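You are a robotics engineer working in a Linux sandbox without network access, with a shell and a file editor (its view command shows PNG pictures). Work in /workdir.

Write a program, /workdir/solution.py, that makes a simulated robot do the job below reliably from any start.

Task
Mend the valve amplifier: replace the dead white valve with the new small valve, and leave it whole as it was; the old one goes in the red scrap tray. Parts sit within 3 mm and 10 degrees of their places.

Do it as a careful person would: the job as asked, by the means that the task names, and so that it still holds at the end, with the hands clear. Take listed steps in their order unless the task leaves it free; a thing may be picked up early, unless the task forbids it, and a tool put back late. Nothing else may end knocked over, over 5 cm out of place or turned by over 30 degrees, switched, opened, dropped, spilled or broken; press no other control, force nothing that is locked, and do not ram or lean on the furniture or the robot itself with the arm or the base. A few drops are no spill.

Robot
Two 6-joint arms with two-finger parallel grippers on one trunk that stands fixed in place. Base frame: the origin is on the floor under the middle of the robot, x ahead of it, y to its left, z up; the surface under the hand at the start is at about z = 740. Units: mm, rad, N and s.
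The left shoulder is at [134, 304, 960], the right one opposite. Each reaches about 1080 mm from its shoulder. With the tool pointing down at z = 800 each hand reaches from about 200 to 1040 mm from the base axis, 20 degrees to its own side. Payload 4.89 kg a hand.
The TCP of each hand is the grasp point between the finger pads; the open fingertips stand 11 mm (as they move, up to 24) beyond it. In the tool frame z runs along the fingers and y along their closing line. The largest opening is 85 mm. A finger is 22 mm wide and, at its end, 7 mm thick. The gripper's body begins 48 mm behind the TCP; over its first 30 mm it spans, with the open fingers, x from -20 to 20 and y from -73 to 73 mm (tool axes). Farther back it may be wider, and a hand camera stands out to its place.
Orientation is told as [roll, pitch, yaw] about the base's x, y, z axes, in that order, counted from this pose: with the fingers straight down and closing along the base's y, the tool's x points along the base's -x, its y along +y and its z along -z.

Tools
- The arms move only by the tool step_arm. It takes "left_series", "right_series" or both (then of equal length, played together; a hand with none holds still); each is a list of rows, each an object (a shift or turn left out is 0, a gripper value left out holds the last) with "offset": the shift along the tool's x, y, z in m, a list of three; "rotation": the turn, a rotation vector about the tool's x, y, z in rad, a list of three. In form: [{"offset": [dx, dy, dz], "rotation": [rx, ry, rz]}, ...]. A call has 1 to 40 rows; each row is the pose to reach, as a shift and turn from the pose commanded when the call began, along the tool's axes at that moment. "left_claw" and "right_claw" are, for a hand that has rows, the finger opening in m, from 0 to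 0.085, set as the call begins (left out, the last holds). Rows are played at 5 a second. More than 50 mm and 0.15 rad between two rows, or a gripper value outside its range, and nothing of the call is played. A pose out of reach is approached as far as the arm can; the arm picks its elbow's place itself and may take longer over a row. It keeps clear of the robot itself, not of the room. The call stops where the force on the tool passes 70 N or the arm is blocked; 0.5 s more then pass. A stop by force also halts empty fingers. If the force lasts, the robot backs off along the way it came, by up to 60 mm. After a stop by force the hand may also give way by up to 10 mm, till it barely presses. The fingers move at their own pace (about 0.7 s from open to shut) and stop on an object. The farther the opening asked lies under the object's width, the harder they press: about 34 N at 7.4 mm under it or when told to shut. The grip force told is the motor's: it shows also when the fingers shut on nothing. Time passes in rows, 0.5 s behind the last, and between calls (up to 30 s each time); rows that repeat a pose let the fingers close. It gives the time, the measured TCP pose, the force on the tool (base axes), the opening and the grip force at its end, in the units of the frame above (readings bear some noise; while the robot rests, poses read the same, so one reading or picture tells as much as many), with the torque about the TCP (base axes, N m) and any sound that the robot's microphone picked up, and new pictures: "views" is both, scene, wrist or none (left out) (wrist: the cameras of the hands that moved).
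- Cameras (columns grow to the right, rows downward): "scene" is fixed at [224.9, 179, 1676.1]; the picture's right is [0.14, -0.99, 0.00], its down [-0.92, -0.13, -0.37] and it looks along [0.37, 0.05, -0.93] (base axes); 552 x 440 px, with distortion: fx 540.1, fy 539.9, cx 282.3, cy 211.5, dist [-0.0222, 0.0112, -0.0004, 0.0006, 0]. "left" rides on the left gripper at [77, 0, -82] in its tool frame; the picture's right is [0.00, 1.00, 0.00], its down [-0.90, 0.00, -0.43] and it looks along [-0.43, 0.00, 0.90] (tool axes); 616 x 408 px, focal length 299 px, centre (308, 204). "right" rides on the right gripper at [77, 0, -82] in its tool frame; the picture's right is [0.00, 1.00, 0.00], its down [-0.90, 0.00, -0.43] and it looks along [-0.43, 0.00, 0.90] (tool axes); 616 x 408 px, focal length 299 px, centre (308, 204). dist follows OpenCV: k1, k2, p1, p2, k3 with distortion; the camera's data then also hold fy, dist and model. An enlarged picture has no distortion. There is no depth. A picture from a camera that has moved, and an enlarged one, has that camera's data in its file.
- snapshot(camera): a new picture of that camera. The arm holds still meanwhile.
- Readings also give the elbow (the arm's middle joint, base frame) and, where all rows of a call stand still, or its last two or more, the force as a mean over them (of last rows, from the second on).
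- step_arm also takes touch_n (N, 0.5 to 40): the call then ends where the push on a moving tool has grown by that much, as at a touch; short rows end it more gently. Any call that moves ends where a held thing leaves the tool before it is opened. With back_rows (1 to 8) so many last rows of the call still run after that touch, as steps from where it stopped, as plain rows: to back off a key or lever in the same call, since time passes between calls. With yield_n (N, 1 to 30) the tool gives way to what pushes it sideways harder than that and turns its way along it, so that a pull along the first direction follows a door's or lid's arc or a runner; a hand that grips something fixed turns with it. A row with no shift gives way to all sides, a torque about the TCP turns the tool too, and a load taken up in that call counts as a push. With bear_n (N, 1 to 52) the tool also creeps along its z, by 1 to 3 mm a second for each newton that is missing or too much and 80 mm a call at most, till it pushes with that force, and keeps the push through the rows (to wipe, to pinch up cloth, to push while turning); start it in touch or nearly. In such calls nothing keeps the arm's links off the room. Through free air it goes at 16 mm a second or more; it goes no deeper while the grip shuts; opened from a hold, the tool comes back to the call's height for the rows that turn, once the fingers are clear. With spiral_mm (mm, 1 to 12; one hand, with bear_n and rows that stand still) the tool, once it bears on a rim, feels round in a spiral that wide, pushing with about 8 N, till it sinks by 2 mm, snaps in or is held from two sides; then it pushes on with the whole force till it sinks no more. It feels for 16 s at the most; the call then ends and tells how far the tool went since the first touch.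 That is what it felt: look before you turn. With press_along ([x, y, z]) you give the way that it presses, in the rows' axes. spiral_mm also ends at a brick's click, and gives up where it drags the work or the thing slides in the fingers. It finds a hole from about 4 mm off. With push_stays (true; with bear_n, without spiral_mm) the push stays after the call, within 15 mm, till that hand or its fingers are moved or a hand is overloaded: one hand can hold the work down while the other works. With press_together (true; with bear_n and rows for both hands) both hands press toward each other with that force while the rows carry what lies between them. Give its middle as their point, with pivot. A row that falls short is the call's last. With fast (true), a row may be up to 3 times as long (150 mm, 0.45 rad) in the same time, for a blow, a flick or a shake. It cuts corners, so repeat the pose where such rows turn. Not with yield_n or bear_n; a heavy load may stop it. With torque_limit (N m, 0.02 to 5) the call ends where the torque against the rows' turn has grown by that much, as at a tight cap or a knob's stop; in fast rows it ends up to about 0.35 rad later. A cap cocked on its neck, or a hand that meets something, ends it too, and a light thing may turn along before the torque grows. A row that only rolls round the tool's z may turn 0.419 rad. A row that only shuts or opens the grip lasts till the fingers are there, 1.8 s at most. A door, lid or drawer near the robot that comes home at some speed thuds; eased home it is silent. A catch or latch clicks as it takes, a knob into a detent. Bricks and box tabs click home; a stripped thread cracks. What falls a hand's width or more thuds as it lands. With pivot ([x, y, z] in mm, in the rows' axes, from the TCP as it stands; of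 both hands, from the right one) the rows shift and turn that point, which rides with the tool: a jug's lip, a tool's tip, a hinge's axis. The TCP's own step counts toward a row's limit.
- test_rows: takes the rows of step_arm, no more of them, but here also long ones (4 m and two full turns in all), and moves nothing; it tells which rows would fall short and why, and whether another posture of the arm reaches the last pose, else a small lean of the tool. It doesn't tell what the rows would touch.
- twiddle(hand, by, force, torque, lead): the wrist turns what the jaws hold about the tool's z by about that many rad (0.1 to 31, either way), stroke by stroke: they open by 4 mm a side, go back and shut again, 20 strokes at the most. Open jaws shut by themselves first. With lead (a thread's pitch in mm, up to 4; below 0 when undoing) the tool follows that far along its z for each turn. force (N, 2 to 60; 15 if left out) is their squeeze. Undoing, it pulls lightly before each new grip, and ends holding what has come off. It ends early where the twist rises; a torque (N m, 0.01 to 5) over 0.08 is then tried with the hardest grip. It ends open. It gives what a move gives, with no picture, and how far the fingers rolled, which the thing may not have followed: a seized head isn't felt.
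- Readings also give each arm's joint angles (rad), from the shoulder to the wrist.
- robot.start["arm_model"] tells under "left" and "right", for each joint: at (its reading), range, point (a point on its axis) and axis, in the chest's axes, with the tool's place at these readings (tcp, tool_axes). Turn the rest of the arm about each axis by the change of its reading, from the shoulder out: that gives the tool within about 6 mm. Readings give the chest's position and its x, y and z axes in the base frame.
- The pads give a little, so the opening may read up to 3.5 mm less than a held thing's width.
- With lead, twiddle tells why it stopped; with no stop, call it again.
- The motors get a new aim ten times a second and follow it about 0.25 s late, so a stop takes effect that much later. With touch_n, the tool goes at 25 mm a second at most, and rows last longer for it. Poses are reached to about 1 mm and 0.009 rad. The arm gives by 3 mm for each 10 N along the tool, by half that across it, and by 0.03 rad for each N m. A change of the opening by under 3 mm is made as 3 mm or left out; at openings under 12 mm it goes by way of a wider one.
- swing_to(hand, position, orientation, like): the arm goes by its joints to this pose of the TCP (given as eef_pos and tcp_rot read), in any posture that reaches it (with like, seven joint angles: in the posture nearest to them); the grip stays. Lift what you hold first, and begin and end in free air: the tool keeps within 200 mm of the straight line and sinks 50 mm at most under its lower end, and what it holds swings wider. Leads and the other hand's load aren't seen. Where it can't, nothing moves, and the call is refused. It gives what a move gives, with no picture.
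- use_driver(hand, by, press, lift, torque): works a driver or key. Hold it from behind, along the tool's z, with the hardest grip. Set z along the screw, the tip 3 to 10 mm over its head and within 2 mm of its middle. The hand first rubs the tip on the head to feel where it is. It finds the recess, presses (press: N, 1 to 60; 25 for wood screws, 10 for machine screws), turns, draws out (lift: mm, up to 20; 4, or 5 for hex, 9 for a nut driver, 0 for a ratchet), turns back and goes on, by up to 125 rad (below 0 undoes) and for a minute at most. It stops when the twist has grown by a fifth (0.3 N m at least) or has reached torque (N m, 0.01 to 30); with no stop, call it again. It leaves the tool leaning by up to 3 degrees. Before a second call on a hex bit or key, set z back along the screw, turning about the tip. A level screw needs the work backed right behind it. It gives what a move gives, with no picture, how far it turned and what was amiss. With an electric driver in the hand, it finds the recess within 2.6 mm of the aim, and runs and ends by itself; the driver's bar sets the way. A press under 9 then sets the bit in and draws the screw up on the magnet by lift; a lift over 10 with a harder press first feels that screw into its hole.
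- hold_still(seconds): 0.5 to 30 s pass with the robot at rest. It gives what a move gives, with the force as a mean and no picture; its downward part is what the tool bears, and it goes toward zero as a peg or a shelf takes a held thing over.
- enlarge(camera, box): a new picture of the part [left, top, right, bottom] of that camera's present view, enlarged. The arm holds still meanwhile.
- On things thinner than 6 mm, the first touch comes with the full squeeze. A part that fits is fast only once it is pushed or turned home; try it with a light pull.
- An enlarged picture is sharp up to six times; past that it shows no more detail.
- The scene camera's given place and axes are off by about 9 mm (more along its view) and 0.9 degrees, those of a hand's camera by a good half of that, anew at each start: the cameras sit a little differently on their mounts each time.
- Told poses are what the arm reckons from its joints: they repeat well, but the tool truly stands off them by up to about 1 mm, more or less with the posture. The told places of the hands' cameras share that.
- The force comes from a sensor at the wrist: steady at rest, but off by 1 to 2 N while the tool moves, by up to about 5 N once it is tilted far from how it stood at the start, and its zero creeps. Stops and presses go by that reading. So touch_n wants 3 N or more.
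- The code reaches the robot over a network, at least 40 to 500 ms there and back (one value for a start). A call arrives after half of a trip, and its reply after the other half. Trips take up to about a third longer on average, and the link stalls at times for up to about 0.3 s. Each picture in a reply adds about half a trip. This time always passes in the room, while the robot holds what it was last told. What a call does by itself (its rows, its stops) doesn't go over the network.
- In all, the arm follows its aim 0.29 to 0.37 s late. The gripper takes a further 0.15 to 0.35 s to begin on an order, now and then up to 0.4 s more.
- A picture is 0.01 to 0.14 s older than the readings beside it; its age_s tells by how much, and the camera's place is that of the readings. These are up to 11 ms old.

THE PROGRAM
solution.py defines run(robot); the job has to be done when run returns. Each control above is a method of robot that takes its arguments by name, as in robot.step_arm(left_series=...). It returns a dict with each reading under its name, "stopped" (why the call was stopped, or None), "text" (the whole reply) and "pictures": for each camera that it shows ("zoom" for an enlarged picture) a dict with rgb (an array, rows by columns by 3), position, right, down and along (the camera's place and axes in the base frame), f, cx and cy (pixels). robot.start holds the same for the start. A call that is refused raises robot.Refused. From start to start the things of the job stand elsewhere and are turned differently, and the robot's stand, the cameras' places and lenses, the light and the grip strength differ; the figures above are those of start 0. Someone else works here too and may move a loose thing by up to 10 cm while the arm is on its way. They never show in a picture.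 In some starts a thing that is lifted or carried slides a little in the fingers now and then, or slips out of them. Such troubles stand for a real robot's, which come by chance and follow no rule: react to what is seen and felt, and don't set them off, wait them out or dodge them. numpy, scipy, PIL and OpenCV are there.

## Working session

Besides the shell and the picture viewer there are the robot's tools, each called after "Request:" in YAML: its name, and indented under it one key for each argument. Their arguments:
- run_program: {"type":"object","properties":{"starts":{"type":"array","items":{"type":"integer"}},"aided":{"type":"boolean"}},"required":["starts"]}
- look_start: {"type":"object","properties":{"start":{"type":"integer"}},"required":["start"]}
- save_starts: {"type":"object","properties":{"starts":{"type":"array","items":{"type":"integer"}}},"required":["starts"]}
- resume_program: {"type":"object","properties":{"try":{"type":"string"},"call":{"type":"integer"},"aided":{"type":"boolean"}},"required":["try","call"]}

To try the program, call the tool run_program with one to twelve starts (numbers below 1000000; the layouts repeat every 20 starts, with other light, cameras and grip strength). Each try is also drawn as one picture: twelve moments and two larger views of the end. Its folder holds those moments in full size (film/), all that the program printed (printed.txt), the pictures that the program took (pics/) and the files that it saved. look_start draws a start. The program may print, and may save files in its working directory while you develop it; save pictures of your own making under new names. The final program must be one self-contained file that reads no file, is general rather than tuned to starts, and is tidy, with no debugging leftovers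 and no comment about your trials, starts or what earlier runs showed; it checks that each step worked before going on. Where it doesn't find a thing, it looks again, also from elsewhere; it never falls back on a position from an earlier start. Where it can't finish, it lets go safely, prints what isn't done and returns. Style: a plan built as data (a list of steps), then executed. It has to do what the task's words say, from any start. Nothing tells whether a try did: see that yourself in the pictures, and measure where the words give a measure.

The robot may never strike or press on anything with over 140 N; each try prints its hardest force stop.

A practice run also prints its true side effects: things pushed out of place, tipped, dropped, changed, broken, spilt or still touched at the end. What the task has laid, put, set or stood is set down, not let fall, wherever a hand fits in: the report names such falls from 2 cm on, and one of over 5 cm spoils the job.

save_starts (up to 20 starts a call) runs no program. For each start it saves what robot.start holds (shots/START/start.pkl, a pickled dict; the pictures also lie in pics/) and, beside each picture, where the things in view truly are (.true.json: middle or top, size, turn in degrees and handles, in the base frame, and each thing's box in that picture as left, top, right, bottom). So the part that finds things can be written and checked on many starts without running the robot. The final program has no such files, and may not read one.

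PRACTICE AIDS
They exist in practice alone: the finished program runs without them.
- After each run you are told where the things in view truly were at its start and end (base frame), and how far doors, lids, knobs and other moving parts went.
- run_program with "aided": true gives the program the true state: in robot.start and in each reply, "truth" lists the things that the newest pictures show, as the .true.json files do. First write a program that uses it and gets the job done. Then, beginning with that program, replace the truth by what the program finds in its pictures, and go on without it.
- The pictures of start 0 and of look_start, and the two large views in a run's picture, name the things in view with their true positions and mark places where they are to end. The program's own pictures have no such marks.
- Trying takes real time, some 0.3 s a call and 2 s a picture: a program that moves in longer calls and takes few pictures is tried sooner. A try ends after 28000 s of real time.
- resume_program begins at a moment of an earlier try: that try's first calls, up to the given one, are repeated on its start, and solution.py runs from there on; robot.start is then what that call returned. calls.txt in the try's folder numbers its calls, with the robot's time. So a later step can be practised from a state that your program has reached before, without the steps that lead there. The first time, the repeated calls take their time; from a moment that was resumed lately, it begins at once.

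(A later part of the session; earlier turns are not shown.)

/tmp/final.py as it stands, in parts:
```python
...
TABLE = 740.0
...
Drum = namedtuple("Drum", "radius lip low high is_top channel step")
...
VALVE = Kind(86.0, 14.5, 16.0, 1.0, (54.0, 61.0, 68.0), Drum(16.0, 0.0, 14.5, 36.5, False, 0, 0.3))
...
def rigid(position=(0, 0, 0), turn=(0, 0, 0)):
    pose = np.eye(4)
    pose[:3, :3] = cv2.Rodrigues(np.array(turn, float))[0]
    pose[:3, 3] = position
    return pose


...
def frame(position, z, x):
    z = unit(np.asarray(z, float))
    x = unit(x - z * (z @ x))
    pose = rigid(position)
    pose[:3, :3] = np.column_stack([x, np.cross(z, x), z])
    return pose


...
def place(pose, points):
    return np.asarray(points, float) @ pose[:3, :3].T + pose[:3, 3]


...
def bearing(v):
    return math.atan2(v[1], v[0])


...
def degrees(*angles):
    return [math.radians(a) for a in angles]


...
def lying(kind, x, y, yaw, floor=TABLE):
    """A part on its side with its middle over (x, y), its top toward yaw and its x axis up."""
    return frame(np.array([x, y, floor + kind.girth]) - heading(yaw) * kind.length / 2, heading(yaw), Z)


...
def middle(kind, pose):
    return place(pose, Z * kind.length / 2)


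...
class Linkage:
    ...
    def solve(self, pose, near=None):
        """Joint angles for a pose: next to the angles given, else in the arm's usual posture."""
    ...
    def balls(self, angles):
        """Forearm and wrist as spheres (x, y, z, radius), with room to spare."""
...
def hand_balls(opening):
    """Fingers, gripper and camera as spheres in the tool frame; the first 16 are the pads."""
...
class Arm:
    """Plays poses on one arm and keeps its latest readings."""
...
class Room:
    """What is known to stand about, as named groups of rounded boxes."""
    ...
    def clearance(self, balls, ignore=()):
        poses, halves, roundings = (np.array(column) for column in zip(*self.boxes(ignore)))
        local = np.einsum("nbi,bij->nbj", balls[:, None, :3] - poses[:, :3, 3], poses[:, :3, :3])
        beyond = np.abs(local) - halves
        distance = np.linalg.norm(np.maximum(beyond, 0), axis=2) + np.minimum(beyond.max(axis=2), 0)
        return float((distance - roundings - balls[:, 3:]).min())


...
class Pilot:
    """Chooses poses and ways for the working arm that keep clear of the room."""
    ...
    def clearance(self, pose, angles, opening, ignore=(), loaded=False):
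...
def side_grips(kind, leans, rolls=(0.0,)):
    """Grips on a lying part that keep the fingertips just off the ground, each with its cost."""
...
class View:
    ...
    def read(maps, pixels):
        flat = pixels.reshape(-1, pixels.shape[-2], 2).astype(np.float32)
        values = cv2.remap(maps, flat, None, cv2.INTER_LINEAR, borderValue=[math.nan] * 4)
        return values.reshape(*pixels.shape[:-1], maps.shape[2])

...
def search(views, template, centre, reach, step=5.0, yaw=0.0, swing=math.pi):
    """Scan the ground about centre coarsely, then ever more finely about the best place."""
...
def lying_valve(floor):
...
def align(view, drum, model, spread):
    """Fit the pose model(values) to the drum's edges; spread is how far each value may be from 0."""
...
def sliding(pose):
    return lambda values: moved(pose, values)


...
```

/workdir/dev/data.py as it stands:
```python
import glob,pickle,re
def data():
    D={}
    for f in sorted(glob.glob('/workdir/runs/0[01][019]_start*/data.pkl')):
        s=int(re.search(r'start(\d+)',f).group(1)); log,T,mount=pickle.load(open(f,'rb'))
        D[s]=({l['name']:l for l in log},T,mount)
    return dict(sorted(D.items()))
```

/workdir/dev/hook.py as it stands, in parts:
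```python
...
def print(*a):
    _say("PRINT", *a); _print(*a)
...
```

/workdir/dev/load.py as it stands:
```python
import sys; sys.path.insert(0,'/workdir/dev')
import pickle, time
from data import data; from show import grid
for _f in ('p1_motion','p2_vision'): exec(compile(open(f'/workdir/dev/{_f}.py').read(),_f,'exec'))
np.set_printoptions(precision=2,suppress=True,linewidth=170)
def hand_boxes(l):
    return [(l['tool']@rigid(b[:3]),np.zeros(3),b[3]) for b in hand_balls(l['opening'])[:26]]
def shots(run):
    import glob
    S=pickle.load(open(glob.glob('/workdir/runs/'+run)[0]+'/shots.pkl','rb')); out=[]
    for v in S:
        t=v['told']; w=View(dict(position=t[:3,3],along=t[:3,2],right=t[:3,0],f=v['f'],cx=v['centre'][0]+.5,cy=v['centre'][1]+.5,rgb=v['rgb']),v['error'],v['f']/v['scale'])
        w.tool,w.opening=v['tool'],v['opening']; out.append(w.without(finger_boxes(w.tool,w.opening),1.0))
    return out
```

View /workdir/pics/m.png

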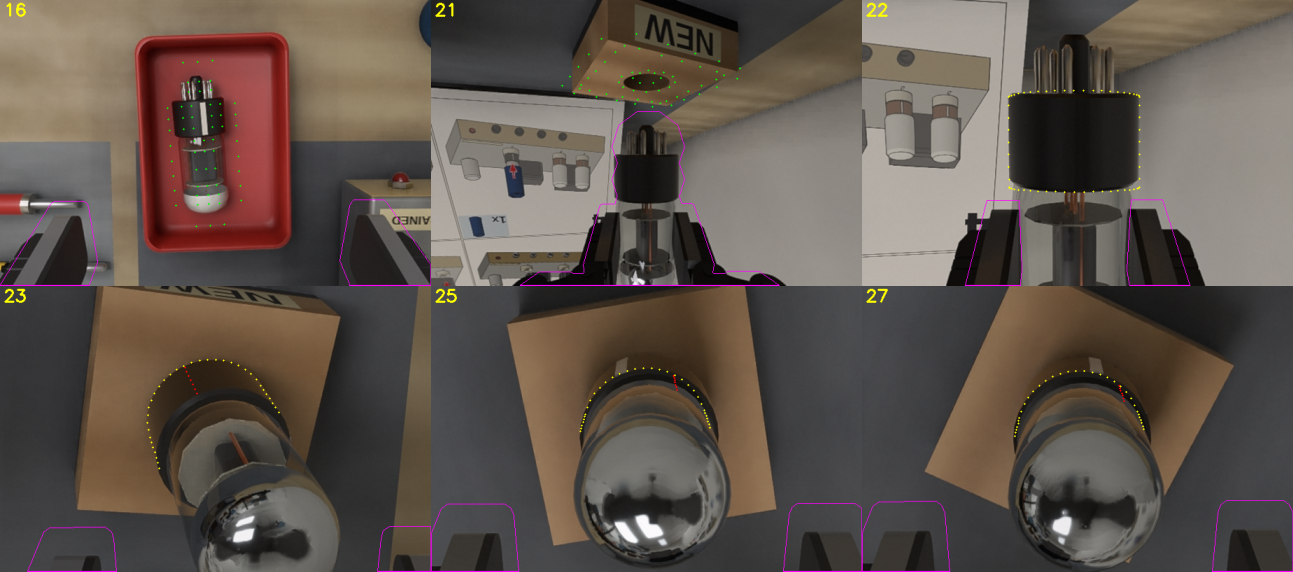

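```bash
cd /workdir && cat > /tmp/t5.py <<'E'
exec(open('/workdir/dev/load.py').read())
import types
st=pickle.load(open('/workdir/runs/015_start5/state.pkl','rb'))
start=pickle.load(open('/workdir/shots/5/start.pkl','rb'))
arm=Arm(types.SimpleNamespace(start=start),'left'); room=Room(); room.groups=st['groups']; P=Pilot(arm,room)
print(room.groups['wall'][0][0][:3,3], room.groups['leaflet'][0][0][:3,3])
pose=lying(VALVE,772,513.6,math.radians(-13))
L=arm.linkage
print(L.points,L.axes,L.tool)
for lean in (-46,-24,0,24):
  for roll in (-16,16):
    for c,g in side_grips(VALVE,degrees(lean),degrees(roll)):
        T=pose@g; a=L.solve(T)
        if a is None: print(lean,roll,'noik'); continue
        hb=hand_balls(48); hb[:,:3]=place(T,hb[:,:3]); lb=L.balls(a)
        def cl(b,n):
            r=Room(); r.groups={n:room.groups[n]}; return r.clearance(b)
        print(lean,roll,'%.2f'%c,'links wall %.0f hand wall %.0f table %.1f leaflet %.0f block %.0f'%(cl(lb,'wall'),cl(hb,'wall'),cl(hb,'table'),cl(np.vstack([hb,lb]),'leaflet'),cl(hb,'block')), int(np.argmax(lb[:,1]+lb[:,3])))
        if c>3*abs(math.radians(roll))+0.1: break
E
python /tmp/t5.py
```

```text
[ 684.09 1094.12  740.  ] [945.67  82.57 868.18]
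[[  59.8  419.9  959.8]
 [  75.7  282.8  959.8]
 [ -50.8  400.  1369.7]
 [ 338.6  445.1 1372.3]
 [ 353.2  319.  1372.3]
 [ 452.6  330.5 1272.4]] [[ 0.    0.   -1.  ]
 [-0.11  0.99  0.  ]
 [-0.11  0.99  0.  ]
 [ 0.11 -0.99  0.  ]
 [ 0.99  0.11  0.  ]
 [-0.   -0.    1.  ]] [[  -1.    -0.     0.   452.7]
 [  -0.     1.     0.   330.5]
 [  -0.     0.    -1.  1130.3]
 [   0.     0.     0.     1. ]]
0 -16 0.84 links wall -138 hand wall -21 table 3.1 leaflet 211 block 50 7
0 -16 1.04 links wall -138 hand wall -21 table 3.1 leaflet 211 block 50 7
0 16 0.84 links wall -23 hand wall 38 table 3.1 leaflet 190 block 27 7
0 16 1.04 links wall -23 hand wall 38 table 3.1 leaflet 161 block 27 7
```

```bash
cd /workdir && cat dev/data.py | head -30; cat > /tmp/t6.py <<'E'
exec(open('/workdir/dev/load.py').read())
import re,glob
T=lying_valve(TABLE)
for run in sorted(glob.glob('/workdir/runs/01[45]*')):
    S=shots(run.split('/')[-1]); log=open(run+'/log.txt').read()
    tb=re.search(r'truth valve block \[([\d.]+), ([\d.]+)',log)
    for m in re.finditer(r'search \[(\d+)\] (base|hole) ([\d.]+) \[ *([-\d.]+) +([-\d.]+) +([-\d.]+) *\] (-?\d+)',log):
        n=int(m[1]); x,y,z,yaw=map(float,m.groups()[3:]); v=S[n]
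        if n<5 or v.opening<80: continue
        if m[2]=='hole':
            out=[]
            for r in (11,11.5,12,12.5):
                f=align(v,Drum(r,0,22,22,True,0,0.6),sliding(rigid((x,y,TABLE))),(3,3,0.1)); out.append('%.2f %s'%(f.score,np.round(f.pose[:2,3],1)))
            print(run[-8:],'hole',n,x,y,tb and tb.groups(),out)
        elif float(m[3])>0.82 and z<770:
            T=lying_valve(z-16); r=[]
            for h in (0,math.pi):
                f=search([v],T,np.array([x,y]),24,3,math.radians(yaw)+h,0.4)
                p=f.pose; a=align(v,VALVE.drum,lambda q: p@rigid((0,q[0],q[1]))@rigid(Z*25)@rigid(turn=X*q[2])@rigid(-Z*25),(3,5,0.1))
                r.append('%.2f %.2f %s %.0f|%.0f'%(f.score,a.score,np.round(middle(VALVE,a.pose)[:2],1),math.degrees(bearing(a.pose[:3,2])),math.degrees(bearing(p[:3,2]))))
            print(run[-8:],'valve',n,r)
E
python /tmp/t6.py
```

```text
import glob,pickle,re
def data():
    D={}
    for f in sorted(glob.glob('/workdir/runs/0[01][019]_start*/data.pkl')):
        s=int(re.search(r'start(\d+)',f).group(1)); log,T,mount=pickle.load(open(f,'rb'))
        D[s]=({l['name']:l for l in log},T,mount)
    return dict(sorted(D.items()))
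4_start0 valve 16 ['0.94 0.82 [542.   10.1] -9|-10', '0.85 0.65 [542.5  11.5] 173|178']
4_start0 hole 17 704.8 522.3 ('705.0', '522.0') ['1.00 [706.1 521.8]', '1.00 [706.3 522. ]', '0.50 [706.4 522.6]', '0.33 [706.7 523.2]']
4_start0 valve 18 ['0.95 0.80 [562.2 504.4] -124|-125', '0.80 0.53 [566.6 507.1] 55|56']
5_start1 valve 16 ['0.85 0.91 [771.  -86.5] 175|163', '0.54 0.38 [774.4 -85.3] -5|-9']
5_start1 hole 17 835.8 392.4 ('835.0', '392.0') ['0.79 [835.1 391.5]', '1.00 [835.3 391.8]', '0.50 [835.7 392.2]', '0.35 [836.1 392.7]']
5_start1 valve 18 ['0.94 0.70 [772.3 470.8] 35|38', '0.83 0.60 [773.5 468.3] -131|-142']
5_start1 valve 22 ['0.93 0.80 [670.7 294.7] 0|4', '0.88 0.49 [671.  293.4] 178|-177']
_start15 valve 16 ['0.94 0.89 [618.7 -72.4] -180|174', '0.81 0.28 [632.2 -73.4] 2|3']
_start15 hole 17 567.0 407.0 ('565.0', '407.0') ['0.79 [565.5 406.7]', '0.96 [566.  406.8]', '0.52 [566.5 407.1]', '0.35 [567.1 407.2]']
_start15 valve 18 ['0.90 0.31 [539.8 454.5] 56|57', '0.67 0.52 [534.8 454.6] -119|-125']
_start15 hole 20 566.6 408.1 ('565.0', '407.0') ['0.71 [565.5 406.9]', '0.96 [566.  406.8]', '0.54 [566.5 407.2]', '0.38 [567.  407.5]']
_start15 valve 21 ['0.91 0.32 [539.7 454. ] 56|56', '0.68 0.25 [530.3 456.5] -127|-124']
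_start15 valve 25 ['0.94 0.84 [478.1 295.4] 0|4', '0.90 0.47 [478.6 294. ] 178|-177']
_start15 valve 29 ['0.94 0.81 [475.1 294.8] -1|4', '0.90 0.52 [475.4 293.6] 177|-177']
_start15 valve 32 ['0.93 0.58 [486.9 291.8] 3|7', '0.88 0.37 [486.1 292.9] -172|-178']
_start15 valve 33 ['0.94 0.80 [486.6 291.5] 3|6', '0.89 0.30 [483.5 286.9] -165|-178']
5_start3 valve 16 ['0.96 0.80 [569.2  31.1] -13|-16', '0.87 0.58 [569.3  30.2] 165|167']
5_start3 hole 17 631.1 498.0 ('633.0', '497.0') ['0.69 [632.4 497.1]', '0.96 [632.9 497.1]', '0.52 [633.3 497.5]', '0.37 [631.9 497.7]']
5_start3 valve 18 ['0.95 0.93 [720.8 612.6] -40|-33', '0.87 0.39 [713.5 610. ] 146|143']
5_start4 valve 16 ['0.95 0.91 [603.2 -93.6] 4|4', '0.83 0.63 [603.5 -92.1] -174|-172']
5_start4 hole 17 782.4 443.6 ('783.0', '444.0') ['0.98 [783.1 443.7]', '1.00 [783.3 443.8]', '0.50 [783.4 444.4]', '0.33 [783.7 445. ]']
5_start4 valve 18 ['0.94 0.90 [494.6 313.3] 164|159', '0.86 0.45 [499.6 313.2] -17|-22']
5_start5 valve 16 ['0.95 0.91 [673.8 -66.4] -171|-165', '0.83 0.28 [687.6 -65.7] 9|8']
5_start5 hole 17 758.1 397.3 ('757.0', '397.0') ['0.71 [757.4 397.1]', '1.00 [757.7 396.9]', '0.50 [758.4 396.9]', '0.35 [759.  396.6]']
5_start5 valve 18 ['0.89 0.27 [772.4 521. ] 144|158', '0.95 0.70 [772.3 513.4] -19|-13']
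5_start5 hole 19 758.4 398.2 ('757.0', '397.0') ['0.67 [757.5 397.5]', '0.98 [757.8 397.2]', '0.50 [758.1 396.7]', '0.35 [759.1 397.4]']
5_start5 valve 20 ['0.95 0.86 [772.2 513.7] -18|-13', '0.88 0.42 [766.  511.1] 161|158']
5_start5 hole 21 757.7 397.1 ('757.0', '397.0') ['0.94 [757.4 397.1]', '1.00 [757.6 397. ]', '0.46 [758.1 396.6]', '0.35 [758.8 396.4]']
5_start5 valve 22 ['0.95 0.85 [772.  513.7] -18|-13', '0.88 0.34 [766.8 513.9] 161|158']
5_start8 valve 16 ['0.88 0.93 [907.6 -96.9] -177|178', '0.58 0.40 [919.3 -96.1] -1|-5']
5_start8 hole 17 858.2 392.2 ('859.0', '394.0') ['0.92 [859.9 392.5]', '1.00 [860.  392.8]', '0.48 [860.5 393.1]', '0.38 [860.6 393.8]']
5_start8 valve 18 ['0.96 0.79 [728.6 453.4] -156|-159', '0.61 0.30 [729.3 457.7] 36|20']
5_start8 hole 20 857.7 394.3 ('859.0', '394.0') ['0.92 [859.7 392.8]', '0.98 [859.8 393.1]', '0.52 [860.2 393.5]', '0.35 [860.4 394.2]']
5_start8 valve 21 ['0.96 0.75 [728.6 453.3] -155|-153', '0.68 0.22 [728.7 457.2] 34|20']
```

```bash
cd /workdir && cat > /tmp/t7.py <<'E'
exec(open('/workdir/dev/load.py').read())
import re,glob
for run in sorted(glob.glob('/workdir/runs/01[45]*')):
    S=shots(run.split('/')[-1]); L=open(run+'/log.txt').read().split('\n'); tr={}; grip=None; done=set()
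    for l in L:
        m=re.search(r'truth (\w+) \w+ \w+ \[(.*)\] (\S+) (\S+)',l)
        if m: tr[m[1]]=(np.array(eval(m[2])),float(m[4]))
        m=re.search(r'held (\w+).* in tool \[(.*?)\] z\[(.*?)\] x\[(.*?)\]',l)
        if m: name=m[1]; inside=frame(*[np.array(g.split(),float) for g in m.groups()[1:]])
        m=re.search(r'align (\d+) ',l)
        if m and int(m[1]) not in done:
            n=int(m[1]); done.add(n); v=S[n]
            if v.opening>30 or n<10 or (v.tool@inside)[2,3]<765 and abs((v.tool@inside)[2,2])<.5: continue
            v=shots(run.split('/')[-1])[n] if 0 else v
            out=[]
            for sp in ((0.6,0.4,5,0.02),(0.6,0.4,5,0.08)):
                f=align(v,VALVE.drum,lambda q:v.tool@rigid(q[:3]*[1,1,0])@rigid(Z*6)@rigid(turn=Y*q[3])@rigid(-Z*6)@inside@rigid(Z*q[2]),sp)
                out.append('%.2f d%s t%.1f'%(f.score,np.round(middle(VALVE,f.pose)-tr[name][0],1),math.degrees(math.acos(f.pose[2,2]))))
            print(run[-8:],n,name,tr[name][1],out)
E
python /tmp/t7.py
```

```text
4_start0 13 dead 0.0 ['0.74 d[0.7 0.2 1.2] t1.0', '0.75 d[0.8 0.3 1.3] t1.5']
4_start0 15 dead 91.0 ['0.96 d[ 0.2  0.4 -0.3] t91.4', '0.96 d[ 0.1  0.4 -0.3] t92.0']
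4_start0 22 new 1.0 ['0.90 d[-0.2  0.2  0.9] t0.2', '0.90 d[-0.2  0.2  0.9] t0.2']
4_start0 27 new 0.0 ['0.70 d[ 0.8 -1.1 -1. ] t0.9', '0.74 d[ 0.8 -1.2 -2.4] t2.2']
4_start0 28 new 0.0 ['0.73 d[ 1.1 -0.2  2.1] t0.9', '0.70 d[ 1.2 -0.2  2.6] t1.5']
4_start0 29 new 0.0 ['0.72 d[ 0.3 -0.1  2.4] t0.1', '0.72 d[ 0.3 -0.1  2.6] t0.4']
5_start1 13 dead 0.0 ['0.90 d[ 0.3 -0.4  0.9] t0.7', '0.86 d[ 0.4 -0.4  1. ] t1.3']
5_start1 15 dead 90.0 ['0.96 d[-0.   0.  -0.2] t90.9', '0.97 d[ 0.1  0.  -0.1] t91.4']
5_start1 21 new 93.0 ['0.85 d[ 5.4 -0.1 -1.4] t89.9', '0.83 d[ 6.  -0.  -1.4] t88.7']
_start15 13 dead 0.0 ['0.87 d[ 0.8 -0.3  1. ] t0.5', '0.89 d[ 0.9 -0.4  1.1] t1.0']
_start15 15 dead 91.0 ['0.88 d[ 0.8 -0.4 -0.2] t91.0', '0.94 d[ 0.9 -0.4 -0.1] t91.5']
_start15 24 new 85.0 ['0.44 d[ 0.2 -1.5  3.5] t89.9', '0.79 d[ 1.  -1.1  0.3] t83.1']
_start15 28 new 92.0 ['0.79 d[ 1.4 -0.3  0.2] t89.5', '0.80 d[ 1.5 -0.3  0.2] t89.4']
5_start3 13 dead 0.0 ['0.90 d[-0.5  0.7 -0.8] t0.1', '0.86 d[-0.5  0.7 -0.7] t0.3']
5_start3 15 dead 90.0 ['0.87 d[0.6 0.9 0.3] t90.1', '0.87 d[0.6 0.9 0.3] t90.3']
5_start3 22 new 3.0 ['0.88 d[-2.4  0.5 -0.5] t0.2', '0.88 d[-2.4  0.5 -0.5] t0.3']
5_start3 27 new 0.0 ['0.80 d[-0.5 -0.6 -2. ] t0.7', '0.83 d[-0.5 -0.6 -3. ] t1.6']
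5_start3 28 new 0.0 ['0.88 d[-0.4  0.5  1.4] t0.7', '0.78 d[-0.3  0.5  1.9] t1.2']
5_start3 29 new 1.0 ['0.88 d[-0.9  0.4  1.9] t0.4', '0.88 d[-0.9  0.4  2.1] t0.6']
5_start4 13 dead 0.0 ['0.76 d[-0.2 -0.4  0.8] t0.5', '0.77 d[-0.  -0.2  0.9] t1.3']
5_start4 15 dead 90.0 ['0.90 d[ 0.3 -0.2  0.2] t90.4', '0.89 d[ 0.3 -0.2  0.3] t90.6']
5_start4 22 new 6.0 ['0.91 d[-5.  -1.7  1.7] t0.6', '0.91 d[-4.9 -1.7  1.8] t0.8']
5_start5 13 dead 0.0 ['0.75 d[0.7 0.3 0.5] t0.6', '0.77 d[0.8 0.3 0.6] t1.2']
5_start5 15 dead 91.0 ['0.91 d[ 0.3  0.9 -0.7] t91.0', '0.92 d[ 0.3  0.9 -0.6] t91.4']
5_start8 13 dead 0.0 ['0.94 d[ 0.3 -0.5  1. ] t0.5', '0.94 d[ 0.3 -0.5  1.1] t1.0']
5_start8 15 dead 91.0 ['0.95 d[-0.3 -0.9 -1.1] t91.2', '0.97 d[-0.2 -0.9 -1.1] t91.6']
5_start8 25 new 2.0 ['0.90 d[-0.3 -0.7  1.5] t0.5', '0.90 d[-0.3 -0.7  1.5] t0.8']
5_start8 27 new 2.0 ['0.92 d[-1.1 -0.6  1.2] t0.1', '0.92 d[-1.1 -0.6  1.2] t0.1']
```

```bash
cd /workdir && sed -i 's/for sp in ((0.6,0.4,5,0.02),(0.6,0.4,5,0.08)):/for sp in ((1.5,0.4,5,0.04),(4,0.4,5,0.1)):/; s/lambda q:v.tool@rigid(q\[:3\]\*\[1,1,0\])@rigid(Z\*6)@rigid(turn=Y\*q\[3\])@rigid(-Z\*6)@inside@rigid(Z\*q\[2\])/lambda q:v.tool@rigid(q[0]*np.cross(Y,inside[:3,2])+Y*q[1]+inside[:3,2]*q[2])@rigid(turn=Y*q[3])@inside/' /tmp/t7.py && python /tmp/t7.py
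```

```text
4_start0 13 dead 0.0 ['0.79 d[ 0.5 -0.1  1.4] t1.5', '0.76 d[-0.5 -0.8  1.8] t3.3']
4_start0 15 dead 91.0 ['0.91 d[0.6 0.4 0.9] t90.6', '0.89 d[1.1 0.3 2.5] t88.9']
4_start0 22 new 1.0 ['0.90 d[-0.2  0.2  0.9] t0.2', '0.94 d[-0.5  0.2  1.1] t0.8']
4_start0 27 new 0.0 ['0.71 d[ 0.7 -1.6 -2.5] t1.3', '0.71 d[ 0.7 -1.5 -2.6] t1.6']
4_start0 28 new 0.0 ['0.70 d[ 0.9 -0.2  2.7] t0.9', '0.70 d[ 0.8 -0.1  2.8] t0.8']
4_start0 29 new 0.0 ['0.72 d[ 0.1 -0.1  2.7] t0.1', '0.72 d[-0.3 -0.1  2.8] t0.9']
5_start1 13 dead 0.0 ['0.93 d[-0.2 -0.3  1.2] t1.6', '0.97 d[-2.1  0.3  1.8] t3.8']
5_start1 15 dead 90.0 ['0.90 d[-0.4 -0.1  1.2] t90.1', '0.88 d[-0.9 -0.1  2.8] t88.2']
5_start1 21 new 93.0 ['0.85 d[ 5.2 -0.1 -1.8] t91.5', '0.98 d[ 0.6 -0.3 -2.5] t100.4']
_start15 13 dead 0.0 ['0.89 d[ 0.3 -0.1  1.3] t1.4', '0.93 d[-1.6  0.6  2. ] t3.6']
_start15 15 dead 91.0 ['0.87 d[ 0.4 -0.4  1.3] t90.1', '0.87 d[-0.1 -0.4  2.7] t88.7']
_start15 24 new 85.0 ['0.81 d[ 1.1 -1.1 -0.1] t84.2', '0.84 d[ 0.9 -1.1  0.8] t82.2']
_start15 28 new 92.0 ['0.80 d[ 1.4 -0.3  0.5] t89.0', '0.83 d[ 1.2 -0.3  1.5] t87.5']
5_start3 13 dead 0.0 ['0.84 d[-1.2  1.  -0.5] t0.8', '0.86 d[-2.7  1.6  0.2] t2.6']
5_start3 15 dead 90.0 ['0.87 d[1.  0.9 1.1] t89.5', '0.89 d[1.4 0.8 2.3] t88.2']
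5_start3 22 new 3.0 ['0.86 d[-2.5  0.5 -0.5] t0.2', '0.86 d[-2.6  0.4 -0.4] t0.1']
5_start3 27 new 0.0 ['0.83 d[-0.6 -0.9 -3.1] t0.9', '0.82 d[-0.7 -1.5 -3.4] t0.2']
5_start3 28 new 0.0 ['0.84 d[-0.5  0.5  1.9] t0.8', '0.81 d[-0.6  0.5  2. ] t0.8']
5_start3 29 new 1.0 ['0.88 d[-1.   0.4  2.1] t0.4', '0.88 d[-0.8  0.5  2. ] t0.8']
5_start4 13 dead 0.0 ['0.71 d[-0.2 -0.4  0.9] t1.2', '0.93 d[-2.2 -2.2  1.6] t6.0']
5_start4 15 dead 90.0 ['0.87 d[ 0.7 -0.2  1.4] t89.5', '0.86 d[ 1.2 -0.1  2.9] t88.0']
5_start4 22 new 6.0 ['0.91 d[-3.6 -1.3  1.5] t0.8', '0.93 d[-0.9 -0.4  0.5] t4.8']
5_start5 13 dead 0.0 ['0.79 d[0.6 0.2 0.6] t1.1', '0.76 d[-0.2 -0.5  1.1] t2.7']
5_start5 15 dead 91.0 ['0.88 d[-0.   0.8  0.6] t90.2', '0.86 d[-0.6  0.7  2. ] t88.6']
5_start8 13 dead 0.0 ['0.93 d[-0.2 -0.3  1.3] t1.5', '0.96 d[-1.5  0.2  1.8] t3.3']
5_start8 15 dead 91.0 ['0.93 d[-0.6 -1.   0.1] t90.4', '0.89 d[-1.2 -1.1  1.6] t88.5']
5_start8 25 new 2.0 ['0.93 d[ 0.3 -0.6  1.3] t0.1', '0.91 d[ 0.8 -0.5  1.1] t0.6']
5_start8 27 new 2.0 ['0.92 d[-0.8 -0.5  1.1] t0.3', '0.95 d[-0.3 -0.4  0.9] t0.9']
```

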